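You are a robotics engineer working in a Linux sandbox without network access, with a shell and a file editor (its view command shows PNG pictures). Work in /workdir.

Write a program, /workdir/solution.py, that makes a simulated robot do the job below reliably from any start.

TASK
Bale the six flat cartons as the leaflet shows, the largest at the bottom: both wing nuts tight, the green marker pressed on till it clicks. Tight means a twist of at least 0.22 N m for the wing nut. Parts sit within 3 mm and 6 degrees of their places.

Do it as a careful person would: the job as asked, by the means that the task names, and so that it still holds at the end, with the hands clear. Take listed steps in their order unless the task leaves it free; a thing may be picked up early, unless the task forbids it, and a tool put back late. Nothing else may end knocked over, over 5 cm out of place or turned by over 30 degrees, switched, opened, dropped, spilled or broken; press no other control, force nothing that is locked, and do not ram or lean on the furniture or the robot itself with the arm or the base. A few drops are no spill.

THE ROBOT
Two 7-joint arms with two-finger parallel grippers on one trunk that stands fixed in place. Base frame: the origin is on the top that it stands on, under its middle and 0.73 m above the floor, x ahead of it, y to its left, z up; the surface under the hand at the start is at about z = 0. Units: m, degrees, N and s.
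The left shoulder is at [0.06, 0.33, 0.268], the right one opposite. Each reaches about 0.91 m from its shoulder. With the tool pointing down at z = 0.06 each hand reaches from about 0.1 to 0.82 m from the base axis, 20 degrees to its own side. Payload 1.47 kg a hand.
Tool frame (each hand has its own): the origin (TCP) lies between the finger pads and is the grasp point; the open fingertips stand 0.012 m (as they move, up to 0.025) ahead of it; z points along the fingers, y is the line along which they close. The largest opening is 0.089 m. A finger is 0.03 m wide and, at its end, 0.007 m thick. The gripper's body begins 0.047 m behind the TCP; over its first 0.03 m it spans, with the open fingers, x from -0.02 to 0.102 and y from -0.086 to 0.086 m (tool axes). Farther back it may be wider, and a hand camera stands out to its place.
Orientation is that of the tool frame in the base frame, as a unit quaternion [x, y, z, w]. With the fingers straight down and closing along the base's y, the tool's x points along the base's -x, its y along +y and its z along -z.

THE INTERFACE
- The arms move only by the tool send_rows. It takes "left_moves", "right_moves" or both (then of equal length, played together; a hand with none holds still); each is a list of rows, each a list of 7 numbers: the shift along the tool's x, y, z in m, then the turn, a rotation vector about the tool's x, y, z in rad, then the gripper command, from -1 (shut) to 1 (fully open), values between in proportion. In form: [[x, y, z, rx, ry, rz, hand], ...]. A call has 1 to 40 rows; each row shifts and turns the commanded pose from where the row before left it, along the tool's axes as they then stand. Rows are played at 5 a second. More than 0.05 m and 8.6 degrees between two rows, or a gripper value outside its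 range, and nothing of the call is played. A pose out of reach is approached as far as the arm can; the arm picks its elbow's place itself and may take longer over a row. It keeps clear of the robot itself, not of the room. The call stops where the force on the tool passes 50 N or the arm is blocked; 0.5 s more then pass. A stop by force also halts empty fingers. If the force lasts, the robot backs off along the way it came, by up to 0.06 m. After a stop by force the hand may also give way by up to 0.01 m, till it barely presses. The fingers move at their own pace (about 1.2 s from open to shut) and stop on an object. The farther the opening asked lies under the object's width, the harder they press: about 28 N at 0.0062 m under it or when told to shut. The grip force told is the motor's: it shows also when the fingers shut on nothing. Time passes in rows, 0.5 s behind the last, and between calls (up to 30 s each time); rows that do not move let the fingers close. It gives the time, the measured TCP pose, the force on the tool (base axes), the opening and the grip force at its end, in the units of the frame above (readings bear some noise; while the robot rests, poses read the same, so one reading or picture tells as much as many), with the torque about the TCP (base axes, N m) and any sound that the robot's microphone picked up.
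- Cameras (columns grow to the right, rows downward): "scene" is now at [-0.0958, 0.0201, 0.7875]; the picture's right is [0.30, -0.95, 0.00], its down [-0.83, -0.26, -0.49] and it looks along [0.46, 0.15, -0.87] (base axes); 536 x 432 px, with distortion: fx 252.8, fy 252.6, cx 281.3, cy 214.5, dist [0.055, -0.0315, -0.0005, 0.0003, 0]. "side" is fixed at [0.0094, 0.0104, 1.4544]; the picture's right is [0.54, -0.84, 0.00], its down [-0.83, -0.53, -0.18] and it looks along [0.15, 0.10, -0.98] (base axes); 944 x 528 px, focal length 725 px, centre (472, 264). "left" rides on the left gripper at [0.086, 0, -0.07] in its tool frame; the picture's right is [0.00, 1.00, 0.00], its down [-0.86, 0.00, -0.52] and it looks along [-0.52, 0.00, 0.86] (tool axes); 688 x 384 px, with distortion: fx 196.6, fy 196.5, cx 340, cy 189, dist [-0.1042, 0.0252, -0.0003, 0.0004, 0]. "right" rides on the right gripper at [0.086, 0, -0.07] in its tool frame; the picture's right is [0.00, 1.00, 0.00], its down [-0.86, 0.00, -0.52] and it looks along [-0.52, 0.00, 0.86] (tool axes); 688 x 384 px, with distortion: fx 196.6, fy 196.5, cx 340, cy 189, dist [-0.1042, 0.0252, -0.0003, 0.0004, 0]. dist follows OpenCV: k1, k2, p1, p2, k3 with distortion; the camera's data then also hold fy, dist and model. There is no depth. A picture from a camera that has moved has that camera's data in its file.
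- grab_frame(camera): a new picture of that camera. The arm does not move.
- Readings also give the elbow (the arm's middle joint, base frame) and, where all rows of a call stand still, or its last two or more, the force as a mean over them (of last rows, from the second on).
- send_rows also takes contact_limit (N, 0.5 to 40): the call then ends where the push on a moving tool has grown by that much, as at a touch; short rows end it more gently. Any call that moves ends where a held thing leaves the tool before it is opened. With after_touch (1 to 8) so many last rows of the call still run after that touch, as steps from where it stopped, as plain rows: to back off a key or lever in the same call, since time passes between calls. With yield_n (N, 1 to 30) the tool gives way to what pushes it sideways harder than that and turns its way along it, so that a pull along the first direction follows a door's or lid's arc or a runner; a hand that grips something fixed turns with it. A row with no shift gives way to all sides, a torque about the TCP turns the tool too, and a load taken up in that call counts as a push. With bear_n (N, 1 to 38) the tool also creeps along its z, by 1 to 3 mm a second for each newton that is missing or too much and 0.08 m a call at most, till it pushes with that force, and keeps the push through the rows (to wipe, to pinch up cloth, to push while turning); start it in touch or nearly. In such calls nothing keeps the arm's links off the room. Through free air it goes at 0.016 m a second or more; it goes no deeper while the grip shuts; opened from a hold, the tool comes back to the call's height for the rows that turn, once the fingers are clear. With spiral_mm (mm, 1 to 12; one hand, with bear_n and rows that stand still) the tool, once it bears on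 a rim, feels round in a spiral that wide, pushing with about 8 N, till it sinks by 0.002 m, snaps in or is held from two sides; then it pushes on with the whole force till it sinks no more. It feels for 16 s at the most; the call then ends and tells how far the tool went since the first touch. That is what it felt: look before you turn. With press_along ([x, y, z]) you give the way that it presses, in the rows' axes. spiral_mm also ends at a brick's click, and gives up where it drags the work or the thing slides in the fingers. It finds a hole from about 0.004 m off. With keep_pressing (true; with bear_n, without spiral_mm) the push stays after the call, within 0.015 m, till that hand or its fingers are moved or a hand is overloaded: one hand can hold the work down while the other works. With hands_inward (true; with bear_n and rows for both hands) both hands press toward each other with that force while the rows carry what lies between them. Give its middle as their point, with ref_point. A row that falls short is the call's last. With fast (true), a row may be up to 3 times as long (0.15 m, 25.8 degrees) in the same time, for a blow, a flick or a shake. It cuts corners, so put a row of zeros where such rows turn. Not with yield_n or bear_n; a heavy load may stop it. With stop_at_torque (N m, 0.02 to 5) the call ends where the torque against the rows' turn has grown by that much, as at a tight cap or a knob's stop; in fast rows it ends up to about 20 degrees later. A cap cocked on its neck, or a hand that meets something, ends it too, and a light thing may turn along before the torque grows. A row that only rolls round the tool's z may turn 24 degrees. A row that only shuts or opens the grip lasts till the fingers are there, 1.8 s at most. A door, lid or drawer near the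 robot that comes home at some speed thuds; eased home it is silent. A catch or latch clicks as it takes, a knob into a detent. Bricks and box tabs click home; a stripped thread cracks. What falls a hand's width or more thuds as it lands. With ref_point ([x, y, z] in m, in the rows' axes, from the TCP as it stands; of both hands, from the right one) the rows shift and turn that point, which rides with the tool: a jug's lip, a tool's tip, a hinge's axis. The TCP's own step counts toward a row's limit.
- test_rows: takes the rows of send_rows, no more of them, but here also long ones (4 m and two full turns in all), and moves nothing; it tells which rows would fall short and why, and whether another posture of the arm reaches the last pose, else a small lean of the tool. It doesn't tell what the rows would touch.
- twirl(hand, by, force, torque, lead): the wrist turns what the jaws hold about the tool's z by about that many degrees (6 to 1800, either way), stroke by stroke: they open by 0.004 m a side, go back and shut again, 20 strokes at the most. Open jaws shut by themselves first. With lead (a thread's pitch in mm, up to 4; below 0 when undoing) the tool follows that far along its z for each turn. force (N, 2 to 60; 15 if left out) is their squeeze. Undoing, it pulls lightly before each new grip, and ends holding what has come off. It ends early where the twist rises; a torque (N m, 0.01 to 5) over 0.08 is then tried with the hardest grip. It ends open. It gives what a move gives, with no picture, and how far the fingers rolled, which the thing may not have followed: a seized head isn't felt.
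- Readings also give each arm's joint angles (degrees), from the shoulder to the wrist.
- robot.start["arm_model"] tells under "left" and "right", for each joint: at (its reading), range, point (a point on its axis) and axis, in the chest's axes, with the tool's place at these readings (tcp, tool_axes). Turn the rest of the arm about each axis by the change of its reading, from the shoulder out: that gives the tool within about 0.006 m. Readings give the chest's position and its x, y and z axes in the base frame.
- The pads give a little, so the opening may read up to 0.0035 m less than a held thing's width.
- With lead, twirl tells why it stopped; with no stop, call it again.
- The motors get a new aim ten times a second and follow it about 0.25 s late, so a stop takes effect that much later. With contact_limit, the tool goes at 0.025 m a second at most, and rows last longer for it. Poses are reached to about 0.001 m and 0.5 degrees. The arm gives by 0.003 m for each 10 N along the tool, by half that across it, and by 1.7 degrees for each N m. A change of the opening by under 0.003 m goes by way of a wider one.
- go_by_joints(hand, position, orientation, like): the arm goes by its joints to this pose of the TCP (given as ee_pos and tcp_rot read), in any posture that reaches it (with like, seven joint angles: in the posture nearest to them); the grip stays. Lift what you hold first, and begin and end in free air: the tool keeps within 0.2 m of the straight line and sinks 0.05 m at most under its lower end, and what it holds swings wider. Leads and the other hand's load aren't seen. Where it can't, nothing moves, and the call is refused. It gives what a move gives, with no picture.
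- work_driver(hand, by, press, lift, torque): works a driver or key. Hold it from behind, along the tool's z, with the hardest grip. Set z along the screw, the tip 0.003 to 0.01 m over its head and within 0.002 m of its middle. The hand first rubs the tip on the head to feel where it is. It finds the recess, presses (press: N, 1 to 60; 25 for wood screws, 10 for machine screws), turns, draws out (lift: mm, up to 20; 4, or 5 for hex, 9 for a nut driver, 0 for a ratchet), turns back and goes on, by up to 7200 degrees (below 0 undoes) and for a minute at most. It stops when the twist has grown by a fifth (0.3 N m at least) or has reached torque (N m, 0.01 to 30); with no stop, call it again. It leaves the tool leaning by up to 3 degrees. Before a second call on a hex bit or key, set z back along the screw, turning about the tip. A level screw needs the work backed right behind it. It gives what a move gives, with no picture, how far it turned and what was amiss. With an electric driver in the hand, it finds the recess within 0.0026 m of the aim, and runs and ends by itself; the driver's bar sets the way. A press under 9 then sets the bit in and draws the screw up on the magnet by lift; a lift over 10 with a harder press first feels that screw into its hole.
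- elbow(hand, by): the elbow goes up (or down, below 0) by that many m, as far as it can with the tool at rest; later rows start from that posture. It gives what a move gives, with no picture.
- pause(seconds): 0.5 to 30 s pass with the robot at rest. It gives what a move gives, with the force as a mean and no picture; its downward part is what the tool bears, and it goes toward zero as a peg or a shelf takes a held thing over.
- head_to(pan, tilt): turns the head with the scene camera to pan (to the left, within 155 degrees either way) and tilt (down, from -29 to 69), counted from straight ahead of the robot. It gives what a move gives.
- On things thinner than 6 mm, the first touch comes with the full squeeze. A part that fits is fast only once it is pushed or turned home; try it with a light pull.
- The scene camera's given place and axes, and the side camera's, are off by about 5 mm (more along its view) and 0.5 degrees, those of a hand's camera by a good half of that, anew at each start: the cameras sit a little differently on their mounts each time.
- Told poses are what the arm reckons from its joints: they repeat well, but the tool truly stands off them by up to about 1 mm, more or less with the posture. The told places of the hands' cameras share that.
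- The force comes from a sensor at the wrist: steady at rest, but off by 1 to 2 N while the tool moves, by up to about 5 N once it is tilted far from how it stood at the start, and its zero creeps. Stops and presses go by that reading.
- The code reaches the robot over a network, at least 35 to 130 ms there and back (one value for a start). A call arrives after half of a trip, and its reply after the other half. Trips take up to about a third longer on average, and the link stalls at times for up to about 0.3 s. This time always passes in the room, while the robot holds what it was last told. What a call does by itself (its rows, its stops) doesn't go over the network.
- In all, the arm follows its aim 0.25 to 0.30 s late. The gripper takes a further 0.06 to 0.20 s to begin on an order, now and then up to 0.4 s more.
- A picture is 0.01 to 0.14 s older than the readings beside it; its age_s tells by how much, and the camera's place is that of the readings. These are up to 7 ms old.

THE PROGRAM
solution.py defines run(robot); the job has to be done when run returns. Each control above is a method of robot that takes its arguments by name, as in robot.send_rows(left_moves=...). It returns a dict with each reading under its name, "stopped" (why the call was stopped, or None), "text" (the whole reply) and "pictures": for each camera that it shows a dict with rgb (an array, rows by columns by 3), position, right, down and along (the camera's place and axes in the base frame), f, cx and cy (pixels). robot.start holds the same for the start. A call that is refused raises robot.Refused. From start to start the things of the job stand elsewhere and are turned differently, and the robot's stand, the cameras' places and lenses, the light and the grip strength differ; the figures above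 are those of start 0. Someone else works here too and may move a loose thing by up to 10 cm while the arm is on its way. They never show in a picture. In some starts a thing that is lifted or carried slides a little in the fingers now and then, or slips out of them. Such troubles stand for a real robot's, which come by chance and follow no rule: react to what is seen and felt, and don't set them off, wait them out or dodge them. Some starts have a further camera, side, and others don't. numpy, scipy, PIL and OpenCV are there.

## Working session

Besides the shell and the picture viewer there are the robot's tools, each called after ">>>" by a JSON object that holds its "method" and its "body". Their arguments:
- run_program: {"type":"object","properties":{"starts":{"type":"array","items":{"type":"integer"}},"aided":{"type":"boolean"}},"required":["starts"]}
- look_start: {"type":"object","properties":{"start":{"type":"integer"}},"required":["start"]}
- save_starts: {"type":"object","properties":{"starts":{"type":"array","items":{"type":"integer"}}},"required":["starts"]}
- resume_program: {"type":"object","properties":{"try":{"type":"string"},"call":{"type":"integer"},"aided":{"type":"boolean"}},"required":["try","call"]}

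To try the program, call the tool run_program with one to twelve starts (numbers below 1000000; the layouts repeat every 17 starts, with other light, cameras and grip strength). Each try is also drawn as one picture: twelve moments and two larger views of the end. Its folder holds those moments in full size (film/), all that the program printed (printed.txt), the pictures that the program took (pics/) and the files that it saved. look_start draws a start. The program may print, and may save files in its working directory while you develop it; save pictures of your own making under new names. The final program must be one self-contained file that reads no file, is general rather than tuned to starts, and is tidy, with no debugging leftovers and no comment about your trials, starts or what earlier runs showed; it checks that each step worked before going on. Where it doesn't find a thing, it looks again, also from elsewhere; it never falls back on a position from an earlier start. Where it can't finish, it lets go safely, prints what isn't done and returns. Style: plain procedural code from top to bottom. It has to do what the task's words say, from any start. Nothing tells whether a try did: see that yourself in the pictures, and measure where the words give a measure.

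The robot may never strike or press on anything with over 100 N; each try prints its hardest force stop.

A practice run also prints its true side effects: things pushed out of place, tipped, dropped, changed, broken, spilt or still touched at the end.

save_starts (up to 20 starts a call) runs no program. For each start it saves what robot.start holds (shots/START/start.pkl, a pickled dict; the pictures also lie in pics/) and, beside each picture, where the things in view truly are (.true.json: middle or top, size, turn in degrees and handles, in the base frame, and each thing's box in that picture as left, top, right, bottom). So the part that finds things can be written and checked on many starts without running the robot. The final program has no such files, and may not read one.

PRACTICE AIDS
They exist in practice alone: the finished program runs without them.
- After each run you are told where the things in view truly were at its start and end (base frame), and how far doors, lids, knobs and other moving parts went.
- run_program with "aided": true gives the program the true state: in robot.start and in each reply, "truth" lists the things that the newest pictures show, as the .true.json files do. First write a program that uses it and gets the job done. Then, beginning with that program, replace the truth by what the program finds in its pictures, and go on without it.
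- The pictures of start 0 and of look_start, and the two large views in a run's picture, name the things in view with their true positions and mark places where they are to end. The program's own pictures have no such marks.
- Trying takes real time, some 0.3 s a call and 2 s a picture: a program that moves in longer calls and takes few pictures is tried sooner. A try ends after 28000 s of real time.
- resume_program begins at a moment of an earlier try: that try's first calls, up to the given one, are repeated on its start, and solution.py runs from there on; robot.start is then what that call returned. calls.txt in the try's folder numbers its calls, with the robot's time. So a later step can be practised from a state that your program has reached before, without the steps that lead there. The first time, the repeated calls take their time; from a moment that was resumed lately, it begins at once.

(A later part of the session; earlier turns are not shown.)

```bash
cd /workdir && cat src/4_steps.py
```

```text
# ---------------------------------------------------------------- getting to know the table

def remember(kind, places):
    """Note where the loose things of a kind lie; they are obstacles too."""
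    job.loose[kind] = list(places)
    for index in range(WANTED[kind][0]):
        job.blocks[kind, index] = [block(place, place[2], SIZES[kind][:2], SIZES[kind][3]) for place in places[index:index + 1]]


def fix_board(board):
    job.board = np.asarray(board, float)
    job.blocks['board'] = [block(board, board[2], BOARD_SIZE, BOARD_TOP)]
    job.blocks['studs'] = [block(xy, 0, (0.008, 0.008), STUD_TOP) for xy in on_board(STUDS)]
    job.blocks['wall'] = [block(on_board([BENCH_BEHIND + 0.1, 0]), board[2], (0.2, 3), 1.0)]


def views_from(hand, yaw, stations):
    use(hand)
    views = []
    for xy in stations:
        travel(hand, spot(within_reach(hand, xy, low=0.22), HIGH, yaw), OPEN)
        views.append(look(hand))
    return views


def table_views(shift):
    """Pictures of the whole table from high up."""
    return (views_from('right', -90, grid([0.35], [-0.27, -0.07, 0.13])[0] + shift)
            + views_from('left', 90, grid([0.35], [0.22, 0.44])[0] + shift))


def rack_views(shift):
    """Pictures along the cartons that stand to the left of the board, if any are still there."""
    if not any(job.left[kind] for kind in CARTONS):
        return []
    return views_from('left', 180, on_board(grid([-0.03], [0.37, 0.29, 0.21])[0]) + shift / 4)


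def take_stock(table, rack):
    """Find the leaflets and every part that is still to be fitted."""
    leaflets = find(table, 'leaflet')
    if leaflets:
        job.blocks['leaflet'] = [
            block(place[:2] + (LEAFLET_DEPTH + share * LEAFLET_LEAN - SIZES['leaflet'][0]) / 2 * heading(place[2]), place[2],
                  (LEAFLET_DEPTH - share * LEAFLET_LEAN, LEAFLET_WIDTH), (share + 1 / 6) * LEAFLET_TOP)
            for place in leaflets for share in np.arange(6) / 6]
    for kind, count in job.left.items():
        views, around = (rack, on_board([0, 0.3])) if kind in CARTONS else (table, None)
        remember(kind, find(views, kind, around)[:count] if count else [])
        stand, size, top = ('rack', (0.11, 0.036), RACK_TOP) if kind in CARTONS else ('holder', (0.044, 0.044), HOLDER_TOP)
        if count == WANTED[kind][0] and kind in ('post', *CARTONS):
            job.blocks[stand] += [block(place, place[2], size, top) for place in job.loose[kind]]


def calibrate(hand, views):
    """Learn from the board how this hand's camera is mounted. Returns the board's place, as this hand sees it."""
    use(hand)
    touch = spot(within_reach(hand, job.board, high=0.7), BOARD_TOP + tip_reach(0), bearing(hand, job.board) + 180)
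    travel(hand, raised(hand, touch, HIGH), 0)
    move(hand, shifted(touch, [0, 0, 0.012]))
    if not feel(hand, shifted(touch, [0, 0, -0.012]), 3):
        raise Trouble('the board is not where it was seen')
    bot.offset[hand] = np.array([0, 0, measured(hand)[2] - touch[2]])
    bot.aim[hand] = measured(hand)
    views = [view for view in views if view.hand == hand]
    for wrist, aside in ((45, (0, 0.04)), (135, (-0.04, 0)), (225, (0, -0.04)), (315, (0.02, 0))):
        xy = within_reach(hand, job.board[:2] + aside, high=0.66)
        rise(hand, 0.17)
        travel(hand, spot(xy, 0.17, bearing(hand, xy) + wrist), OPEN)
        views.append(look(hand))
    move(hand, raised(hand, bot.aim[hand], HIGH))
    return fit_mount(hand, views)


SHIFTS = np.array([[0, 0], [0.12, 0.06], [-0.07, -0.08]])


def get_ready():
    """Find the board, calibrate both hands on it and find the parts."""
    for hand in HANDS:
        raise_elbow(hand, spot(PARK[hand], HIGH, bearing(hand, PARK[hand]) + 180))
    table = []
    for shift in SHIFTS:
        table += table_views(shift)
        balance(table)
        boards = find(table, 'board')
        if boards:
            break
    else:
        raise Trouble('the board was not found')
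    fix_board(boards[0])
    rack = rack_views(SHIFTS[0])
    boards = {hand: calibrate(hand, table + rack) for hand in HANDS[::-1]}
    fix_board(np.mean(list(boards.values()), 0))
    for hand in HANDS:
        bot.offset[hand][:2] = boards[hand][:2] - job.board[:2]
        bot.aim[hand] = measured(hand)
    take_stock(table, rack)
    if 'leaflet' not in job.blocks or any(len(job.loose[kind]) < count for kind, count in job.left.items()):
        take_stock(table + table_views(SHIFTS[1]), rack + rack_views(SHIFTS[1]))


def search(kind):
    """Look the table over anew, and from elsewhere too while a thing of this kind is missing."""
    table, rack = [], []
    for shift in SHIFTS:
        table += table_views(shift)
        rack += rack_views(shift)
        take_stock(table, rack)
        if len(job.loose[kind]) == job.left[kind]:
            return
        job.blocks['bare'] = []
    if not job.loose[kind]:
        raise Trouble(f'the {NAMES[kind]} was not found')


# ---------------------------------------------------------------- taking and fitting parts

EVERY_WAY = range(0, 360, 15)
LEANS = ((0, 0.0), (20, 0.003), (-20, 0.003))


def grasps(kind, place):
    """The ways to take a thing, as (spot, opening)."""
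    both_ways = (place[2], place[2] + 180)
    if kind == 'post':
        return [(spot(place, 0.060 + higher, yaw, (0, lean)), 0.032) for yaw in EVERY_WAY for lean, higher in LEANS]
    if kind == 'marker':
        return [(spot(place, 0.029 + higher, yaw, (0, lean)), 0.042) for yaw in EVERY_WAY for lean, higher in LEANS]
    if kind == 'nut':
        return [(spot(place, 0.028 + higher, yaw + off, (0, lean)), 0.036)
                for yaw in both_ways for off in (0, -18, 18) for lean, higher in LEANS]
    if kind == 'bar':
        return [(spot(place[:2] - off * heading(yaw), 0.028, yaw), width)
                for yaw in both_ways for off in (0.02, 0.032) for width in (0.05, 0.041)]
    return [(spot(place, RACK_FLOOR + CARTONS[kind][0] - 0.001, yaw), 0.028) for yaw in both_ways]


def holds(hand, kind):
    return -0.004 < opening(hand) - SIZES[kind][1] < 0.003


def take(kind, goals):
    """Pick up a thing with a hand that also reaches one of the goals. Returns the hand and the grasp's height."""
    hands = [hand for hand in HANDS if any(strain(hand, goal) < 1 for goal in goals)]
    for attempt in range(8):
        if not job.loose[kind]:
            search(kind)
        hand, (hover, grasp), width, ((_, index),) = approach([
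            Option(hand, [shifted(grasp, [0, 0, 0.07]), grasp], width, [(kind, index)])
            for index, place in enumerate(job.loose[kind]) for hand in hands for grasp, width in grasps(kind, place)])
        others = list(job.loose[kind])
        place = others.pop(index)
        seen = locate(kind, look(hand), place)
        if seen is None:
            job.blocks['bare'].append(block(place, 0, (0.002, 0.002), 0))
            search(kind)
            continue
        remember(kind, [seen] + others)
        turn = wrap(seen[2] - place[2], 180)
        if np.linalg.norm(seen[:2] - place[:2]) > 0.006 or abs(turn) > 5:
            continue
        grasp = spot(seen[:2] + turned(grasp[:2] - place[:2], turn), grasp[2], grasp[3] + turn, grasp[4:])
        move(hand, shifted(grasp, [0, 0, 0.045]))
        if not feel(hand, grasp, 5):
            height = measured(hand)[2]
            grip(hand, 0)
            if holds(hand, kind):
                remember(kind, others)
                sagged = np.subtract(SIZES[kind], (0, 0, 0.012, 0))
                bot.load[hand], bot.origin = (body(sagged, seen) - grasp[:3]) @ axes_of(grasp), grasp
                return hand, height
        grip(hand, width)
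        rise(hand, hover[2])
    raise Trouble(f'the {NAMES[kind]} could not be picked up')


def let_go(hand):
    grip(hand, opening(hand) + 0.018)
    bot.load.clear()
    rise(hand, bot.aim[hand][2] + 0.05)


def put_back(hand):
    """Set the held part down where it was taken from."""
    rise(hand, bot.aim[hand][2] + 0.04, step=0.01)
    travel(hand, shifted(bot.origin, [0, 0, 0.07]))
    feel(hand, shifted(bot.origin, [0, 0, -0.003]), 4)
    let_go(hand)


def fit(hand, kind, target, yaws, drop, rim, seat):
    """Carry the held part over its target and lower it past the rim to the seat.

    drop is how far the part's underside is below the TCP.
    """
    lean = bot.aim[hand][4:]
    overs = [spot(target, rim + drop + 0.025, yaw, lean) for yaw in yaws]
    over = approach([Option(hand, [over], opening(hand)) for over in overs]).spots[0]
    middle = held(kind, look(hand), drop)
    for count, nudge in enumerate(np.array([[0, 0], [0, 0], [3, 0], [-3, 0], [0, 3], [0, -3], [6, 0], [-6, 0]]) / 1000):
        if not holds(hand, kind):
            raise Slipped(f'the {NAMES[kind]} is no longer in the fingers')
        goal = spot(target + turned(nudge - [middle, 0], over[3]), rim + drop, over[3], lean)
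        halfway = goal[2] - (rim - seat) / 2
        move(hand, shifted(goal, [0, 0, 0.008]))
        feel(hand, at_height(goal, seat + drop - 0.006), 3)
        if measured(hand)[2] > goal[2] - 0.002 and count == 0:
            drop, before = max(drop, measured(hand)[2] - rim), middle
            middle = held(kind, look(hand), drop)
            if abs(middle - before) > 0.0015:
                rise(hand, rim + drop + 0.008)
                continue
        if measured(hand)[2] > seat + drop + 0.003:
            press(hand, 8, spiral_mm=4)
        if measured(hand)[2] < halfway:
            return
        rise(hand, rim + drop + 0.008)
        middle = held(kind, look(hand), drop)
    raise Trouble(f'the {NAMES[kind]} does not go on')


def set_post(hole):
    hand, height = take('post', [spot(hole, 0.11, yaw) for yaw in EVERY_WAY])
    rise(hand, height + 0.04, step=0.015)
    fit(hand, 'post', hole, EVERY_WAY, height - POST_FOOT, BOARD_TOP, POST_FOOT)
    let_go(hand)
    seen = locate('post', look(hand), np.r_[hole, 0])
    if seen is None or np.linalg.norm(seen[:2] - hole) > 0.005:
        raise Trouble('the post does not stand in its hole')
    job.blocks['posts'].append(block(hole, 0, (0.014, 0.014), POST_TOP))


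def laying_spot(kind, level, yaw, slope, pitch, width, bite, ahead):
    """The hand's spot when a carton stands on its near edge and its far edge lies on the lower finger."""
    short = CARTONS[kind][0]
    out = np.r_[heading(job.board[2]), 0]
    up = np.array([0, 0, 1.0])
    (cos_s, sin_s), (cos_p, sin_p) = heading(slope), heading(pitch)
    edge = np.r_[job.board[:2], level] + out * (ahead - short / 2) + short * (out * cos_s + up * sin_s)
    tcp = edge + (up * cos_p - out * sin_p) * width / 2 + (out * cos_p + up * sin_p) * (tip_reach(width) - bite)
    return spot(tcp, tcp[2], yaw, (90 - pitch) * heading(job.board[2] + 90 - yaw))


def lay_carton(kind, level):
    """Stand a carton on the pile by its near edge and lower its far edge on the opening fingers."""
    short, long = CARTONS[kind]
    ahead = 0.005 if kind == 'large' else 0.012
    stands = [laying_spot(kind, level, job.board[2] + side, 50, 50, CARTON_THICK, 0.026, ahead) for side in (90, -90)]
    hand, height = take(kind, stands)
    stand = min(stands, key=lambda place: strain(hand, place))
    rise(hand, height + 0.06, step=0.02)
    travel(hand, shifted(stand, [*0.02 * heading(job.board[2]), 0.11]))
    if not holds(hand, kind):
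        raise Slipped('the carton is no longer in the fingers')
    for aside in (0, 0.005, -0.005, 0.01, -0.01):
        shift = aside * heading(job.board[2] + 90)
        move(hand, shifted(stand, [*(shift + 0.008 * heading(job.board[2])), 0.06]))
        feel(hand, shifted(stand, [*shift, 0.0005]), 4)
        if measured(hand)[2] < stand[2] + 0.012:
            break
    else:
        raise Trouble('the carton does not go down between the studs')
    last_slope, path = np.degrees(np.arcsin(0.021 / short)), []
    for share in np.arange(1, 17) / 16:
        width = CARTON_THICK + (0.085 - CARTON_THICK) * min(1, 1.15 * share)
        place = laying_spot(kind, level, stand[3], 50 + (last_slope - 50) * share, 50 + 13 * share ** 1.5, width,
                            0.026 - 0.006 * share, ahead - 0.005 * share)
        path.append((shifted(place, shift), width))
    bot.load.clear()
    play(hand, path)
    move(hand, shifted(bot.aim[hand], -0.035 * axes_of(bot.aim[hand])[:, 2]), step=0.005)
    rise(hand, 0.15)


def push_edge(kind, level, side, along, further):
    """Push a carton's edge in to its line with the shut fingers; side is the edge's outward normal on the board."""
    inner = side * (np.array(CARTONS[kind]) / 2 + 0.0065 - further) + along * np.abs(side[::-1])
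    ends, z = on_board([inner + 0.02 * side, inner]), level + 0.002 + tip_reach(0)
    hand, (_, outer, inner), _, _ = approach([
        Option(hand, [spot(ends[0], z + 0.016, yaw), spot(ends[0], z, yaw), spot(ends[1], z, yaw)], 0, ['board', 'pile'])
        for yaw in job.board[2] + yaw_of(side) + np.array([90, -90]) for hand in HANDS])
    if not feel(hand, outer, 3):
        feel(hand, inner, 5)
        move(hand, shifted(bot.aim[hand], 0.2 * (outer - inner)[:2]))
    rise(hand, z + 0.03)


def view_of_pile():
    over = spot(on_board([-0.04, 0]), 0.21, job.board[2] + 180)
    return look(approach([Option(hand, [spot(within_reach(hand, over, high=0.7), 0.21, over[3])], OPEN) for hand in HANDS]).hand)


def square_carton(kind, level):
    """Push the top carton to the middle of the board, till a picture shows it there."""
    trim, pushed = np.zeros(len(EDGES)), np.zeros(len(EDGES), bool)
    for allowed in (0.001, 0.0016, 0.0016, 0.002, 0.0025):
        off = off_centre(kind, level, view_of_pile())
        across, lengthwise, askew = off[0], off[1:].mean(), np.degrees((off[1] - off[2]) / (EDGES[1][1] - EDGES[2][1]))
        wrong = np.array([abs(across) > allowed] + [abs(lengthwise) > max(allowed, 0.0015) or abs(askew) > 3] * 2)
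        if not wrong.any():
            return
        trim += (off * pushed * wrong).clip(-0.002, 0.002)
        pushed = wrong & (np.abs(off) > 0.001)
        for index in np.flatnonzero(pushed):
            side, along = EDGES[index]
            push_edge(kind, level, np.sign(off[index]) * np.array(side), along, np.sign(off[index]) * trim[index])
    raise Trouble(f'a {NAMES[kind]} does not lie in the middle')


def set_bar():
    yaws = job.board[2] + np.array([90, -90])
    hand, drop = take('bar', [spot(job.board, 0.15, yaw) for yaw in yaws])
    rise(hand, drop + 0.03, step=0.01)
    fit(hand, 'bar', job.board[:2], yaws, drop, STUD_TOP, STACK_TOP)
    let_go(hand)
    job.blocks['bale'] = [block(job.board, job.board[2] + 90, BAR_SIZE, BAR_TOP), block(job.board, 0, (0.008, 0.008), STACK_TOP + PIN_TOP)]


def twist(hand):
    return bot.reading[hand + '_moment'][2]


def screw(hand, start, to_tight):
    """Turn a nut down by half turns, from the spot where its wings lie between the fingers.

    It stops just short of the bar, or goes on till it is tight. Returns the spot to go on from.
    """
    lowest = BAR_TOP + 0.028
    for stroke in range(30):
        if not to_tight and start[2] < lowest + 0.002:
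            return start
        move(hand, start, 0.062)
        slack = twist(hand)
        grip(hand, 0)
        if not holds(hand, 'nut'):
            raise Trouble('the wing nut is not between the fingers')
        if roll(hand, -180, PITCH / 2, stop_at_torque=0.25):
            while roll_of(hand, bot.aim[hand]) > 20 and twist(hand) - slack < TIGHT:
                roll(hand, -5, rest=4)
            if twist(hand) - slack >= TIGHT:
                grip(hand, 0.062)
                return None
        grip(hand, 0.062)
        start = spot(start, max(start[2] - PITCH / 2, lowest), bot.aim[hand][3] + 180)
    raise Trouble('a wing nut does not get tight')


def start_nut(stud):
    """Put a nut on a stud and catch its thread. Returns the hand and the spot to go on from."""
    hand, drop = take('nut', [spot(stud, 0.15, yaw) for yaw in EVERY_WAY])
    rise(hand, drop + 0.03, step=0.015)
    fit(hand, 'nut', stud, bearing(hand, stud) + np.array([290, 260, 110, 80]), drop, STUD_TOP, BAR_TOP + 0.008)
    bot.load.clear()
    start = spot(stud, BAR_TOP + 0.008 + 0.028, bot.aim[hand][3] + 180 * (roll_of(hand, bot.aim[hand]) < 180))
    for stroke in range(2):
        grip(hand, 0.062)
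        move(hand, start)
        grip(hand, 0)
        roll(hand, -180, bear_n=4)
    grip(hand, 0.062)
    job.blocks['bale'].append(block(stud, 0, (WING_SPAN, WING_SPAN), STUD_TOP + 0.01))
    return hand, shifted(start, [0, 0, -PITCH])


def set_marker():
    hand, drop = take('marker', [spot(job.board, 0.15, yaw) for yaw in EVERY_WAY])
    rise(hand, drop + 0.03, step=0.015)
    bot.sounds.clear()
    fit(hand, 'marker', job.board[:2], EVERY_WAY, drop, STACK_TOP + PIN_TOP, BAR_TOP)
    for force in (8, 12, 16):
        if not bot.sounds:
            press(hand, force)
    let_go(hand)
    if not bot.sounds:
        raise Trouble('the marker did not click')


def with_part(kind, step, *arguments):
    """Do a step that fits one part, and do it anew if the part slips away or does not go on."""
    for attempt in range(4):
        try:
            result = step(*arguments)
            job.left[kind] -= 1
            return result
        except Trouble as trouble:
            print(f'Trying again: {trouble}.')
            free_hands(kind)
            search(kind)
    raise Trouble(f'the {NAMES[kind]} could not be fitted')


def free_hands(kind):
    for hand in list(bot.load):
        if holds(hand, kind):
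            put_back(hand)
    bot.load.clear()
    rise(bot.busy, 0.16)


def bale():
    get_ready()
    for hole in sorted(on_board(HOLES), key=lambda hole: radius_of('left', hole)):
        with_part('post', set_post, hole)
    for count, kind in enumerate(['large', 'large', 'medium', 'medium', 'small', 'small']):
        level = BOARD_TOP + count * CARTON_THICK
        with_part(kind, lay_carton, kind, level)
        job.blocks['pile'] = [block(job.board, job.board[2], CARTONS['large'], level + CARTON_THICK)]
        square_carton(kind, level)
    with_part('bar', set_bar)
    first, second = on_board(STUDS)
    first_hand, resume = with_part('nut', start_nut, first)
    resume = screw(first_hand, resume, False)
    rise(first_hand, 0.16)
    hand, start = with_part('nut', start_nut, second)
    screw(hand, start, True)
    rise(hand, 0.16)
    if resume is not None:
        use(first_hand)
        travel(first_hand, at_height(resume, 0.15), 0.062)
        screw(first_hand, resume, True)
        rise(first_hand, 0.16)
    with_part('marker', set_marker)


def run(robot):
    bot.robot, bot.reading = robot, robot.start
    for hand in HANDS:
        bot.offset[hand], bot.mount[hand] = np.zeros(3), np.zeros(6)
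        bot.aim[hand], bot.width[hand] = measured(hand), opening(hand)
    job.left = {kind: WANTED[kind][0] for kind in ('post', *CARTONS, 'bar', 'nut', 'marker')}
    job.blocks = {'holder': [], 'rack': [], 'posts': [], 'bare': [],
                  'robot': [block(xy, 0, (0.09, 0.09), 0.3) for xy in (*SHOULDER.values(), (0, 0))]
                  + [block(xy, 0, (0.11, 0.11), 0.015) for xy in SHOULDER.values()]}
    try:
        bale()
    except (Trouble, robot.Refused) as trouble:
        print('Not finished:', trouble)
        raise
    for hand in HANDS:
        park(hand)
```

```bash
cd /workdir && cat src/3_vision.py
```

```text
# ---------------------------------------------------------------- pictures

def look(hand):
    """A picture from a hand at rest."""
    note(bot.robot.pause(seconds=0.5))
    return prepare(SimpleNamespace(hand=hand, place=measured(hand), opening=opening(hand),
                                   **bot.robot.grab_frame(camera=hand)['pictures'][hand]))


def prepare(view):
    """Add to a view its brightness and tint, as logarithms, and the pixels that the gripper leaves free."""
    red, green, blue = np.log(cv2.GaussianBlur(view.rgb.astype(np.float32), (0, 0), 0.8) + 5).transpose(2, 0, 1)
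    view.light, view.tint, view.shades = (red + green + blue) / 3, np.dstack([red - green, blue - green]), {}
    view.free = np.pad(np.ones(np.subtract(red.shape, 4), np.float32), 2)
    for part in gripper_parts(view.opening)[:3]:
        pixels = project(view, part @ axes_of(view.place).T + view.place[:3])
        cv2.fillConvexPoly(view.free, cv2.convexHull(pixels.round().astype(np.int32)), 0)
    return view


def camera_of(view):
    """The camera's place and axes, corrected for the way it sits on its mount."""
    axes = np.array([view.right, view.down, view.along], float).T
    mount = bot.mount[view.hand]
    return view.position + axes @ mount[:3] - bot.offset[view.hand], axes @ Rotation.from_rotvec(mount[3:]).as_matrix()


def slopes(view, points):
    """The rays to points, as a camera without distortion would show them."""
    origin, axes = camera_of(view)
    local = (np.asarray(points, float) - origin) @ axes
    return np.clip(local[..., :2] / np.maximum(local[..., 2:], 1e-3), -2.5, 2.5)


def pixels_of(view, rays):
    x, y = rays[..., 0], rays[..., 1]
    k1, k2, p1, p2, k3 = getattr(view, 'dist', np.zeros(5))
    r2 = x * x + y * y
    gain = 1 + r2 * (k1 + r2 * (k2 + r2 * k3))
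    x, y = x * gain + 2 * p1 * x * y + p2 * (r2 + 2 * x * x), y * gain + p1 * (r2 + 2 * y * y) + 2 * p2 * x * y
    return np.stack([view.f * x + view.cx, getattr(view, 'fy', view.f) * y + view.cy], -1)


def project(view, points):
    """The pixels (column, row) at which points show."""
    return pixels_of(view, slopes(view, points))


def sample(image, pixels):
    return ndimage.map_coordinates(image, [pixels[..., 1], pixels[..., 0]], order=1)


def grid(xs, ys):
    return np.stack(np.meshgrid(xs, ys, indexing='ij'), -1)


def balance(views):
    """Learn each camera's colour cast from the strip of bare table in front of the robot."""
    strip = at_level(grid(np.arange(0.07, 0.145, 0.005), np.arange(-0.24, 0.24, 0.005)).reshape(-1, 2), 0)
    for hand in HANDS:
        tints = []
        for view in views:
            pixels = project(view, strip)
            columns, rows = pixels[sample(view.free, pixels) > 0.99].astype(int).T
            tints += [view.tint[rows, columns]] if view.hand == hand else []
        bot.cast[hand] = np.median(np.vstack(tints), 0)


def shade(view, colour):
    """How much each pixel looks like a colour: about 1 where it does, and about 0 on the table."""
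    if colour not in view.shades:
        tint = view.tint - bot.cast[view.hand]
        if colour == 'hole':
            image = -view.light - 1.5 * (tint[..., 1] - tint[..., 0]).clip(0, 0.25)
        else:
            aim = np.array(TINTS[colour])
            share = tint @ aim / (aim @ aim)
            astray = np.linalg.norm(tint - share.clip(-1, 1.7)[..., None] * aim, axis=-1)
            image = share.clip(-0.5, 1.7 if colour == 'grey' else 1.2) * np.exp(-(astray / (0.07 + 0.3 * np.linalg.norm(aim))) ** 4)
            if colour == 'grey':
                image *= (view.light - np.median(view.light) + 1.1).clip(0, 0.4) / 0.4
        view.shades[colour] = image.astype(np.float32)
    return view.shades[colour]


# ---------------------------------------------------------------- finding things

def disc(xy, radius, z):
    return at_level(xy[:2] + radius * heading(np.arange(0, 360, 15)).T, z)


def looks(kind, place, lift=0.0):
    """What shows of a thing: convex patches, as (points, colour, weight)."""
    def here(points):
        return at_level(place[:2] + turned(np.array(points)[:, :2], place[2]), np.array(points)[:, 2] + lift)

    if kind == 'hole':
        return [(disc(place, HOLE_RADIUS, BOARD_TOP), 'hole', 1)]
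    if kind == 'leaflet':
        return [(here([(0.3 * k * LEAFLET_LEAN - SIZES[kind][0] / 2, side * LEAFLET_WIDTH / 2, 0.3 * k * LEAFLET_TOP)
                       for k in (0, 1) for side in (1, -1)]), 'grey', 1)]
    if kind == 'nut':
        wings = [here([(end * r, side * 0.002, z) for r, z in ((0.009, 0.014), (0.021, NUT_TOP)) for side in (1, -1)])
                 for end in (1, -1)]
        return [(disc(place, 0.004, HUB_TOP + lift), 'hole', 2), (disc(place, HUB_RADIUS, HUB_TOP + lift), 'grey', 1),
                *[(wing, 'grey', 1) for wing in wings]]
    length, width, foot, top = SIZES[kind]
    if kind == 'post':
        foot, top = (foot, foot + 0.02) if lift else (BOARD_TOP, top)
    elif kind in CARTONS:
        foot = top - 0.02
    patches = [(body((length - 0.005 * (kind in CARTONS), width, foot + lift, top + lift), place), COLOURS[kind], 1)]
    if kind == 'bar':
        patches += [(disc(place[:2] + end * STUDS[1, 1] * heading(place[2]), 0.005, top + lift), 'blue', -1) for end in (1, -1)]
    if kind in CARTONS:
        patches += [(body((0.004, 0.02, top, top), place + np.r_[end * (length / 2 - 0.005) * heading(place[2]), 0]),
                     COLOURS[kind], 4) for end in (1, -1)]
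    return patches


def contrast(views, patches):
    """How well the outlines of patches lie on edges of their colours in the views: summed, and per pixel."""
    total, count = 0.0, 10.0
    for view in views:
        for points, colour, weight in patches:
            hull = cv2.convexHull(slopes(view, points).astype(np.float32))[:, 0]
            hull = np.vstack([hull, hull[:1]])
            along = np.r_[0, np.linalg.norm(np.diff(hull, axis=0), axis=1).cumsum()]
            ticks = np.linspace(0, along[-1], int(np.clip(along[-1] * view.f, 16, 400)))
            rim = pixels_of(view, np.c_[np.interp(ticks, along, hull[:, 0]), np.interp(ticks, along, hull[:, 1])])
            rim, step = (rim[1:] + rim[:-1]) / 2, np.diff(rim, axis=0)
            length = np.linalg.norm(step, axis=1) + 1e-9
            inward = 1.2 * step[:, ::-1] * [-1, 1] / length[:, None]
            inner, outer = sample(shade(view, colour), np.array([rim + inward, rim - inward]))
            seen = length * (sample(view.free, rim) > 0.99)
            total, count = total + weight * seen @ (inner - outer), count + seen.sum()
    return total, total / count


def settle(views, kind, place, span, lift=0.0, turn=True):
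    """Shift and turn a thing till its outline fits the views best. Returns its place and the contrast there."""
    def score(trial):
        return contrast(views, looks(kind, trial, lift))[0]

    degrees = {'nut': 4000, 'marker': 0, 'post': 0, 'hole': 0}.get(kind, 400) * turn
    moves = np.array([[1, 0, 0], [0, 1, 0], [1, 1, 0], [1, -1, 0], [0, 0, degrees]][:5 if degrees else 4])
    ticks = np.linspace(-span, span, 2 * int(span / 0.002) + 1)
    for _ in range(2 if degrees else 1):
        place = max((place + [x, y, 0] for x in ticks for y in ticks), key=score)
        if degrees:
            place = max((place + [0, 0, yaw] for yaw in degrees * np.linspace(-0.0225, 0.0225, 31)), key=score)
        for step in (0.002, 0.001, 0.0005, 0.00025):
            for _ in range(8):
                last, place = place, max([place, *(place + step * np.vstack([moves, -moves]))], key=score)
                if place is last:
                    break
    return place, contrast(views, looks(kind, place, lift))[1]


def from_above(views, colour, cells, z):
    """A colour's shade on a level, from all the views that show it, the steepest counting most."""
    total, weights = 0.0, 1e-6
    for view in views:
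        pixels = project(view, at_level(cells, z))
        aside = np.linalg.norm(cells - view.position[:2], axis=-1) / (view.position[2] - z)
        weight = sample(view.free, pixels) * np.exp(-(aside / 0.6) ** 2)
        total, weights = total + weight * sample(shade(view, colour), pixels), weights + weight
    return (total / weights).astype(np.float32)


def inside(offsets, yaw, size, margin=0.0):
    """Which offsets from a thing's middle lie within its footprint."""
    return (np.abs(turned(offsets, -yaw)) < np.array(size[:2]) / 2 + margin).all(-1)


def overlap(kind, offsets, yaw, margin=0.006):
    """Which offsets between two things of a kind would make them overlap."""
    return inside(offsets, yaw, 2 * np.array(SIZES[kind][:2]), margin)


def occupied(kind, cells):
    """Which places cannot hold a thing of this kind, since something else is there."""
    names = ['wall', 'robot', 'board', 'bare'] + ['leaflet'] * (kind != 'leaflet') + ['holder', 'rack', ('bar', 0)] * (kind == 'nut')
    return np.any([inside(cells - [x, y], yaw, (length, width), 0.008)
                   for name in names for x, y, yaw, length, width, _ in job.blocks.get(name, [])], 0)


def candidates(views, kind, cells, count):
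    """The places on the open table where it looks most as if a thing of this kind were there."""
    size = {'nut': (2 * HUB_RADIUS, 2 * HUB_RADIUS, 0, HUB_TOP)}.get(kind, SIZES[kind])
    image = from_above(views, COLOURS[kind], cells, size[3])
    ticks = CELL * np.arange(-int(max(size[:2]) / 2 / CELL) - 12, int(max(size[:2]) / 2 / CELL) + 13)
    yaws = [0] if size[0] == size[1] else np.arange(-90, 90, 3) if kind == 'bar' else np.arange(-21, 22, 1.5)
    scores = []
    for yaw in yaws:
        core, around = inside(grid(ticks, ticks), yaw, size), inside(grid(ticks, ticks), yaw, size, 0.012)
        scores.append(cv2.filter2D(image, -1, core / core.sum() - (around & ~core) / (around & ~core).sum(),
                                   borderType=cv2.BORDER_CONSTANT))
    score, found = np.max(scores, 0), []
    score[occupied(kind, cells)] = -1
    for _ in range(count):
        at = np.unravel_index(score.argmax(), score.shape)
        found.append(np.r_[cells[at], yaws[np.argmax([each[at] for each in scores])]])
        score[overlap(kind, cells - cells[at], found[-1][2])] = -1
    return found


def find(views, kind, around=None):
    """The places of the things of a kind that the views show, the plainest first."""
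    if around is not None:
        cells = around[:2] + grid(*[np.arange(-0.17, 0.17, CELL)] * 2)
    elif kind == 'leaflet':
        cells = job.board[:2] + grid(np.arange(0.06, BENCH_BEHIND - 0.14, CELL), np.arange(-1.1, 0.4, CELL))
    else:
        cells = grid(np.arange(0, 0.75, CELL), np.arange(-0.55, 0.55, CELL))
    count, least = WANTED[kind]
    fits = [settle(views, kind, place, 0.008) for place in candidates(views, kind, cells, 2 * count + 2)]
    found = []
    for place, score in sorted(fits, key=lambda fit: -fit[1]):
        doubled = any(overlap(kind, place[:2] - other[:2], other[2], 0.15 if kind == 'leaflet' else 0.006) for other in found)
        if score > least and not doubled and not occupied(kind, place[:2]):
            found.append(place)
    return found[:count]


def locate(kind, view, place):
    """Where a thing that was last seen at a place is now, by a close view; None if it is not there."""
    seen, score = settle([view], kind, place, 0.012)
    return seen if score > 1.2 * WANTED[kind][1] else None


def held(kind, view, drop):
    """How far the middle of the held part lies from the TCP, along the fingers' faces."""
    middle = view.place[:3] + axes_of(view.place) @ bot.load[view.hand].mean(0)
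    seen, score = settle([view], kind, np.r_[middle[:2], view.place[3]], 0.01, view.place[2] - drop - SIZES[kind][2])
    return ((seen if score > WANTED[kind][1] else middle)[:2] - view.place[:2]) @ heading(view.place[3])


def off_centre(kind, level, view):
    """How far the top carton lies off the board's middle: across, and along at either of its flaps."""
    def edge(side, along):
        outward = np.arange(-0.015, 0.011 if kind == 'large' else 0.03, 0.00025)
        cells = grid(outward + np.abs(side) @ CARTONS[kind] / 2, along + np.linspace(-0.02, 0.02, 21)) @ [side, np.abs(side[::-1])]
        profile = sample(shade(view, COLOURS[kind]), project(view, at_level(on_board(cells), level + CARTON_THICK))).mean(1)
        return outward[ndimage.gaussian_filter1d(profile, 5, order=1).argmin()]

    return np.array([edge(np.array(side), along) - edge(-np.array(side), along) for side, along in EDGES]) / 2


def fit_mount(hand, views):
    """Work out from the board's holes how the camera sits on the hand. Returns the board's place, as this hand sees it."""
    sightings = []
    for view in views:
        for hole in HOLES:
            place, score = settle([view], 'hole', np.r_[on_board(hole), 0], 0.012)
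            if score > 0.12:
                sightings.append((view, hole, project(view, at_level(place[:2], BOARD_TOP))))

    def misses(values):
        bot.mount[hand] = values[:6]
        return np.concatenate([values[:6] / np.repeat([0.015, 0.04], 3)] + [
            project(view, at_level(values[6:8] + turned(hole, values[8]), BOARD_TOP)) - pixel for view, hole, pixel in sightings])

    result = least_squares(misses, np.r_[np.zeros(6), job.board], x_scale=[0.001] * 8 + [0.1], loss='cauchy', f_scale=0.7)
    if np.sum(np.linalg.norm(misses(result.x)[6:].reshape(-1, 2), axis=1) < 1.2) < 8:
        raise Trouble('the holes of the board cannot be made out')
    return result.x[6:]
```

```bash
cd /workdir && cat dev/wrap.py dev/lg.sh dev/build.sh; ls runs | tail -20; ls runs/029_start0; tail -5 runs/029_start0/calls.txt
```

```text
# ================= DEV WRAPPER (not part of the final program) =================
import pickle, functools, traceback, time, os
np.set_printoptions(precision=4, suppress=True, linewidth=220)
DEV = SimpleNamespace(log=open('log.txt', 'w'), truth=[], n=0, tag='x', calls=0, stack=[], events=[])
def L(*a):
    print(f"{DEV.calls:4d} {bot.reading['clock'] if bot.reading else 0:7.1f}", '  ' * len(DEV.stack), *a, file=DEV.log, flush=True)
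TNAMES = {'post': 'guide post', 'bar': 'press bar', 'nut': 'wing nut', 'marker': 'bale marker', 'large': 'large flat', 'medium': 'medium flat', 'small': 'small flat', 'leaflet': 'leaflet'}
def T(kind, truth=None):
    return [t for t in (DEV.truth if truth is None else truth) if TNAMES[kind] in t['name']]
def nearest(kind, p):
    ts = T(kind)
    return min(ts, key=lambda t: np.linalg.norm(np.array(t['centre'][:len(p)]) - p)) if ts else None
def brief(t):
    return t and (t['centre'], t['yaw'], t['tilt'])
def measured_of(r, h):
    old = bot.reading; bot.reading = r; m = measured(h)[3:].round().astype(int).tolist(); bot.reading = old; return m
class Spy:
    def __init__(self, robot): self.r = robot; self.Refused = robot.Refused; self.start = robot.start
    def __getattr__(self, name):
        def call(**kw):
            r = getattr(self.r, name)(**kw); DEV.calls += 1
            t = r.get('truth')
            if t is not None: DEV.truth = t['things'] if isinstance(t, dict) else t
            if name == 'test_rows' and 'every row is in reach' not in r['text']: L('TEST', r['text'][:160].replace('\n', ' '))
            if name in ('send_rows', 'go_by_joints', 'elbow'):
                h = kw.get('hand') or ('left' if 'left_moves' in kw else 'right')
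                opt = {k: v for k, v in kw.items() if not k.endswith('moves') and name == 'send_rows'}
                heard = [l for l in r['text'].split('\n') if l.startswith('heard')]
                L('.', h[0], len(kw.get(h + '_moves', [])), opt or (name if name != 'send_rows' else ''), r[h + '_ee_pos'], 'a', measured_of(r, h), 'w', r[h + '_opening'], 'F', r[h + '_contact_force'], 'Mz', r[h + '_moment'][2], 'J', np.round(r[h + '_joint angles']).astype(int).tolist(), (r['stopped'] or '')[:75].replace('stopped in ', '').replace('the force on the tool changed', 'TOUCH'), heard or '')
                short = [l for l in r['text'].split('\n') if 'short' in l]
                if short: L('SHORT', short); DEV.events.append((DEV.calls, short[0][:200]))
                if heard or (r['stopped'] and not any(k in r['stopped'] for k in ('changed by', 'torque grew', 'it sank'))):
                    DEV.events.append((DEV.calls, '/'.join(DEV.stack[1:3]), (r['stopped'] or '').split(':')[1][:30] if r['stopped'] else '', *heard))
            return r
        return call
def traced(name, show=True):
    f = globals()[name]
    @functools.wraps(f)
    def g(*a, **k):
        args = ' '.join(str(x) for x in a if isinstance(x, (str, float, int, tuple)) or (isinstance(x, np.ndarray) and x.size < 7))
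        L('>', name, args); DEV.stack.append(name + ':' + ''.join(x for x in a if isinstance(x, str)))
        try:
            r = f(*a, **k)
        except Exception as e:
            DEV.stack.pop(); L('!', name, repr(e)); raise
        DEV.stack.pop()
        if show and r is not None: L('<', name, r)
        return r
    globals()[name] = g
_look = look
def look(hand):
    v = _look(hand); DEV.n += 1
    tag = DEV.stack[-1].replace(':', '_') if DEV.stack else 'x'
    d = {k: x for k, x in vars(v).items() if k not in ('light', 'tint', 'free', 'shades')}; d.update(truth=DEV.truth, mount=bot.mount[hand].copy(), offset=bot.offset[hand].copy(), cast=dict(bot.cast), board=job.board, opening=opening(hand), stack=list(DEV.stack), call=DEV.calls)
    d['rgb'] = cv2.imencode('.png', v.rgb)[1]
    os.makedirs('v', exist_ok=True); pickle.dump(d, open(f'v/{DEV.n:03d}_{tag}.pkl', 'wb')); v.truth = DEV.truth
    L('look', DEV.n, tag)
    return v
def tplace(t): return np.array([*t['centre'][:2], t['yaw']])
def event(*a): DEV.events.append((DEV.calls, *a)); L('EVENT', *a)
def versus(kind, p, truth=None):
    ts = T(kind, truth)
    if not ts: return None
    d = min((p - tplace(t) for t in ts), key=lambda d: np.hypot(*d[:2]))
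    return np.r_[d[:2] * 1000, wrap(d[2], 180) * (kind not in ('post', 'marker'))].round(1)
_locate, _held, _off, _stock, _approach = locate, held, off_centre, take_stock, approach
def locate(kind, view, place):
    r = _locate(kind, view, place); e = None if r is None else versus(kind, r)
    L('truth', brief(nearest(kind, place[:2])), 'score %.2f' % settle([view], kind, place, 0.012)[1], 'err', e)
    if r is None: event('not at place', kind, place[:2].round(3).tolist(), brief(nearest(kind, place[:2])))
    elif e is not None and np.hypot(*e[:2]) > (8 if kind in CARTONS else 4): event('locate err', kind, e.tolist())
    return r
def held(kind, view, drop):
    t = nearest(kind, view.place[:3])
    if t: L('truth held', brief(t), np.r_[turned(np.array(t['centre'][:2]) - view.place[:2], -view.place[3]), t['foot_top_z'][0] - view.place[2] + drop] * 1000, round(wrap(t['yaw'] - view.place[3], 180), 1))
    return _held(kind, view, drop)
def off_centre(kind, level, view):
    ts = [t for t in T(kind) if np.linalg.norm(tplace(t)[:2] - job.board[:2]) < 0.12]
    if ts: t = max(ts, key=lambda t: t['centre'][2]); L('truth', brief(t), (tplace(t)[:2] - job.board[:2].round(2) - [0.005 * np.sign(job.board[0] - job.board[0].round(2)), 0]) * 1000)
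    return _off(kind, level, view)
def take_stock(table, rack):
    _stock(table, rack); truth = [t for v in table + rack for t in v.truth]
    L('board', job.board, 'offsets', bot.offset, 'leaflets', [b[:3] for b in job.blocks.get('leaflet', [])[::6]], brief((T('leaflet', truth) or [None])[0]))
    for kind in job.left:
        es = [versus(kind, p, truth) for p in job.loose[kind]]; L('stock', kind, job.loose[kind], es)
        if len(es) < job.left[kind] or any(e is not None and np.hypot(*e[:2]) > (30 if kind in CARTONS else 8) for e in es): event('stock', kind, [None if e is None else e.tolist() for e in es])
def approach(options):
    o = _approach(options); L('chose', o.hand, o.spots[-1], o.width, 'room %.4f' % clearance(o.spots, hand_points(o.hand, o.width), o.skip), 'strain %.2f' % max(strain(o.hand, p) for p in o.spots))
    return o
for _n in ('calibrate', 'set_post', 'lay_carton', 'square_carton', 'push_edge', 'set_bar', 'start_nut', 'screw', 'set_marker', 'take', 'fit', 'locate', 'held', 'off_centre', 'search', 'put_back', 'bale'):
    if _n in globals(): traced(_n)
_run = run
def run(robot):
    try:
        _run(Spy(robot))
    except Exception as e:
        print(traceback.format_exc(), file=DEV.log, flush=True); print('EXC', repr(e)[:200], DEV.calls)
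    print('calls', DEV.calls, 'cpu %.0f' % time.process_time(), 'events', DEV.events)
#!/bin/bash
# lg.sh run from to  : compact log lines
awk -v a=$2 -v b=$3 '$1>=a && $1<=b' /workdir/runs/$1/log.txt | sed -E 's/ +/ /g; s/ J \[[^]]*\]//; s/\{.contact_limit.: ([0-9]+)\}/c\1/; s/\{.bear_n.: ([0-9]+), .press_along.: \[[^]]*\]/{bear \1/; s/.stop_at_torque.: /T/; s/the torque grew by/TQ/' | cut -c1-${4:-190}
#!/bin/bash
# build.sh [final|dev|stub] [extra.py]
cd /workdir; cat src/*.py > solution.py
[ "$1" = final ] && exit
python - "$@" <<'PY'
import sys
w=open('dev/wrap.py').read()
if sys.argv[1]=='stub': w=w.replace('#STUBS',open('dev/stubs.py').read())
if len(sys.argv)>2: w+=open(sys.argv[2]).read()
open('solution.py','a').write(w)
PY
python -c "import ast;ast.parse(open('solution.py').read())"
024_start1
025_start11
025_start2
025_start6
026_start17
026_start18
026_start19
026_start20
026_start21
026_start22
026_start23
026_start24
026_start25
026_start26
026_start27
026_start28
027_start28
028_start28
029_start0
029_start1
calls.txt
film
film.png
log.txt
pics
printed.txt
solution.py
v
546 1025.7 s send_rows
547 1028.9 s send_rows
548 1030.9 s send_rows
549 1036.1 s send_rows
550 1037.9 s send_rows
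```

```bash
cd /workdir && tail -75 runs/029_start0/log.txt | cut -c1-250
```

```text
 509   946.9      . r 23  [0.3153, 0.0318, 0.1089] a [-14, 0, 0] w 0.0619 F [-0.1, 0.9, -0.3] Mz -0.01 J [29, 6, 26, 132, -3, 43, -108]  
 510   952.1      . r 1  [0.3153, 0.0316, 0.1089] a [-14, 0, 0] w 0.0175 F [-0.3, -0.1, -0.3] Mz 0.0 J [29, 6, 26, 132, -3, 43, -108]  
 511   954.0      . r 9 {'stop_at_torque': 0.25} [0.3145, 0.0317, 0.1085] a [166, 0, 0] w 0.0175 F [-2.6, 0.3, 0.4] Mz 0.01 J [38, 5, 17, 132, -2, 43, 71]  
 512   956.4      . r 1  [0.3149, 0.0317, 0.1086] a [165, 0, 0] w 0.0619 F [-0.1, 1.0, -0.4] Mz -0.01 J [38, 5, 17, 132, -2, 43, 71]  
 513   958.0      . r 23  [0.3149, 0.0315, 0.1083] a [-14, 0, 0] w 0.0619 F [0.3, 0.7, -0.3] Mz -0.01 J [27, 6, 28, 132, -4, 42, -107]  
 514   963.2      . r 1  [0.3147, 0.0316, 0.1085] a [-14, 0, 0] w 0.0175 F [-0.1, 1.2, -0.1] Mz -0.02 J [27, 6, 28, 133, -4, 42, -107]  
 515   964.9      . r 9 {'stop_at_torque': 0.25} [0.3151, 0.0316, 0.1078] a [166, 0, 0] w 0.0175 F [0.0, 1.0, -0.2] Mz -0.03 J [36, 6, 18, 132, -2, 43, 70]  
 516   967.3      . r 1  [0.3151, 0.0317, 0.1077] a [166, 0, 0] w 0.0624 F [-0.1, 1.0, -0.3] Mz 0.0 J [36, 6, 18, 132, -2, 43, 70]  
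 516   968.9    < screw [  0.315    0.0305   0.1071 345.5362   0.       0.    ]
 517   968.9    . r 2  [0.3148, 0.0318, 0.1612] a [166, 0, 0] w 0.0624 F [-0.2, 1.1, -0.5] Mz 0.0 J [36, 0, 19, 129, 1, 52, 69]  
 517   969.9    > start_nut [0.3147 0.2705]
 517   969.9      > take nut
 518   969.9        . r 1  [0.3151, 0.0319, 0.1613] a [166, 0, 0] w 0.0365 F [-0.1, 0.9, -0.3] Mz -0.01 J [36, 0, 19, 129, 1, 52, 69]  
 520   971.2        . r 9  [0.3487, -0.1276, 0.1004] a [-152, 0, 0] w 0.0365 F [0.1, 1.0, -0.5] Mz 0.0 J [35, -10, 0, 151, 0, 39, 7]  
 520   973.7        chose right [  0.3485  -0.1285   0.028  208.       0.       0.    ] 0.036 room 0.0302 strain 0.58
 522   974.8        look 67 take_nut
 522   974.8        > locate nut [ 0.3485 -0.1285 46.    ]
 522   974.8          truth ([0.348, -0.128, 0.012], -134.0, 0) score 0.75 err [-0.2 -0.7  0. ]
 522   974.8        < locate [ 0.3478 -0.1287 46.    ]
 523   974.8        . r 1  [0.3466, -0.1277, 0.0751] a [-152, 0, 0] w 0.0365 F [-0.2, 1.0, -0.2] Mz -0.01 J [35, -6, 0, 153, 0, 34, 7]  
 524   976.3        . r 12 {'contact_limit': 5} [0.3473, -0.1269, 0.0298] a [-152, 0, 0] w 0.0365 F [-0.2, 0.9, -0.1] Mz 0.0 J [35, 3, 0, 153, 0, 24, 7]  
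 525   979.3        . r 1  [0.3473, -0.1269, 0.0299] a [-152, 0, 0] w 0.0175 F [-0.3, 0.8, 0.0] Mz -0.01 J [35, 3, 0, 154, 0, 24, 7]  
 525   980.7      < take ('right', np.float64(0.027775132427291224))
 526   980.7      . r 2  [0.3467, -0.1276, 0.0591] a [-152, 0, 0] w 0.0175 F [-0.1, 0.9, -0.7] Mz -0.01 J [35, -3, 0, 153, 0, 30, 7]  
 526   981.7      > fit right nut [0.3147 0.2705] [357.0167 327.0167 177.0167 147.0167] 0.027775132427291224 0.1 0.0854
 528   981.7        . r 21  [0.3153, 0.2722, 0.1563] a [-33, 0, 0] w 0.0175 F [0.0, 0.9, -0.2] Mz 0.0 J [57, 42, 16, 71, -11, 69, -74]  
 528   986.8        chose right [  0.3147   0.2705   0.1528 327.0167   0.0556   0.0333] 0.0175 room 0.0132 strain 0.78
 530   988.0        look 68 fit_rightnut
 530   988.0        > held nut 0.027775132427291224
 530   988.0          truth held ([0.314, 0.272, 0.135], -10.0, 0) [-1.8661  0.5684 -0.7   ] 23.0
 530   988.0        < held -0.00031545300306733576
 531   988.0        . r 1  [0.3142, 0.2716, 0.1377] a [-33, 0, 0] w 0.0175 F [-0.1, 0.9, -0.3] Mz -0.01 J [57, 42, 16, 73, -12, 66, -74]  
 532   989.2        . r 8 {'contact_limit': 3} [0.314, 0.2713, 0.1294] a [-33, 0, 0] w 0.0175 F [-0.3, 0.7, 0.4] Mz -0.01 J [57, 43, 16, 74, -12, 65, -74] row 5 (right hand): TOUCH by as much as  
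 534   991.8        look 69 fit_rightnut
 534   991.8        > held nut 0.027775132427291224
 534   991.8          truth held ([0.313, 0.271, 0.11], -10.0, 0) [-1.9293 -0.0687 -0.6   ] 23.0
 534   991.8        < held -3.2213954626721705e-05
 535   991.8        . r 5 {'bear_n': 8, 'press_along': [0.0013495425050907741, -0.0024851575315967887, 0.9999960013555405], 'spiral_mm': 4} [0.3152, 0.2692, 0.1157] a [-33, 1, 0] w 0.0175 F [0.9, 1.7, 0.4] Mz -0.01 J [56, 42, 16, 76, -12, 62, -73] ro
 536   999.0      . r 1  [0.3153, 0.2695, 0.1161] a [-33, 1, 0] w 0.0624 F [-0.2, 0.9, -0.5] Mz -0.01 J [56, 42, 16, 76, -12, 62, -73]  
 537  1000.6      . r 1  [0.3136, 0.2711, 0.1149] a [-33, 0, 0] w 0.0624 F [-0.3, 0.5, -0.3] Mz -0.01 J [56, 43, 16, 75, -12, 63, -73]  
 538  1001.4      . r 1  [0.3133, 0.2707, 0.1148] a [-33, 0, 0] w 0.0175 F [-1.4, -1.3, 0.1] Mz -0.02 J [56, 43, 16, 75, -12, 63, -73]  
 539  1003.0      . r 9 {'bear_n': 4} [0.3161, 0.2686, 0.1135] a [147, 0, 0] w 0.0175 F [-1.3, -7.4, 4.2] Mz 0.04 J [77, 44, -15, 74, 11, 64, 94]  
 540  1005.5      . r 1  [0.3162, 0.2685, 0.1135] a [147, 0, 0] w 0.0619 F [-0.1, 0.8, -0.2] Mz -0.01 J [77, 43, -15, 74, 11, 64, 94]  
 541  1007.5      . r 23  [0.3112, 0.2751, 0.1134] a [-33, 0, 0] w 0.0619 F [-0.1, 0.6, -0.4] Mz -0.01 J [55, 44, 18, 74, -14, 64, -72]  
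 542  1012.7      . r 1  [0.3101, 0.2729, 0.1123] a [-33, 0, 0] w 0.018 F [-4.0, -5.8, 0.5] Mz -0.04 J [55, 44, 18, 74, -14, 64, -72]  
 543  1014.4      . r 9 {'bear_n': 4} [0.319, 0.2669, 0.1107] a [146, 0, 1] w 0.018 F [2.5, -17.2, 7.4] Mz 0.1 J [76, 44, -14, 74, 9, 64, 96]  
 544  1016.8      . r 1  [0.3188, 0.267, 0.1107] a [146, 0, 1] w 0.0619 F [0.0, 0.6, -0.2] Mz -0.01 J [76, 44, -13, 74, 9, 64, 96]  
 544  1018.8    < start_nut ('right', array([  0.3147,   0.2705,   0.1121, 326.7552,   0.    ,   0.    ]))
 544  1018.8    > screw right [  0.3147   0.2705   0.1121 326.7552   0.       0.    ] True
 545  1018.8      . r 23  [0.3064, 0.2794, 0.1132] a [-33, 1, 1] w 0.0619 F [-0.5, 1.0, -0.9] Mz -0.01 J [54, 45, 21, 74, -16, 63, -71]  
 546  1024.0      . r 1  [0.3043, 0.2769, 0.1124] a [-33, 0, 1] w 0.018 F [-4.9, -7.7, 1.8] Mz -0.11 J [54, 45, 21, 74, -15, 64, -71]  
 547  1025.7      . r 9 {'stop_at_torque': 0.25} [0.3148, 0.2697, 0.1099] a [147, 1, 1] w 0.0175 F [2.5, -19.0, 2.3] Mz 0.03 J [75, 44, -11, 74, 7, 64, 97]  
 548  1028.9      . r 1  [0.3149, 0.2698, 0.1101] a [147, 1, 1] w 0.0624 F [-0.2, 0.8, -0.3] Mz -0.02 J [75, 44, -11, 74, 7, 64, 97]  
 549  1030.9      . r 23  [0.3064, 0.2817, 0.1173] a [-33, 1, 1] w 0.0624 F [-0.2, 0.7, -0.1] Mz -0.01 J [52, 45, 24, 74, -18, 64, -70]  
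 550  1036.1      . r 1  [0.2954, 0.2822, 0.1158] a [-32, 0, 1] w 0.0041 F [-11.4, -2.3, -0.2] Mz -0.2 J [52, 45, 25, 74, -18, 64, -70]  
 550  1037.9    ! screw Trouble('the wing nut is not between the fingers')
 550  1037.9  ! bale Trouble('the wing nut is not between the fingers')
Traceback (most recent call last):
  File "solution.py", line 1201, in run
    _run(Spy(robot))
    ~~~~^^^^^^^^^^^^
  File "solution.py", line 1099, in run
    bale()
    ~~~~^^
  File "solution.py", line 1149, in g
    r = f(*a, **k)
  File "solution.py", line 1079, in bale
    screw(hand, start, True)
    ~~~~~^^^^^^^^^^^^^^^^^^^
  File "solution.py", line 1149, in g
    r = f(*a, **k)
  File "solution.py", line 1000, in screw
    raise Trouble('the wing nut is not between the fingers')
<run_path>.Trouble: the wing nut is not between the fingers
```

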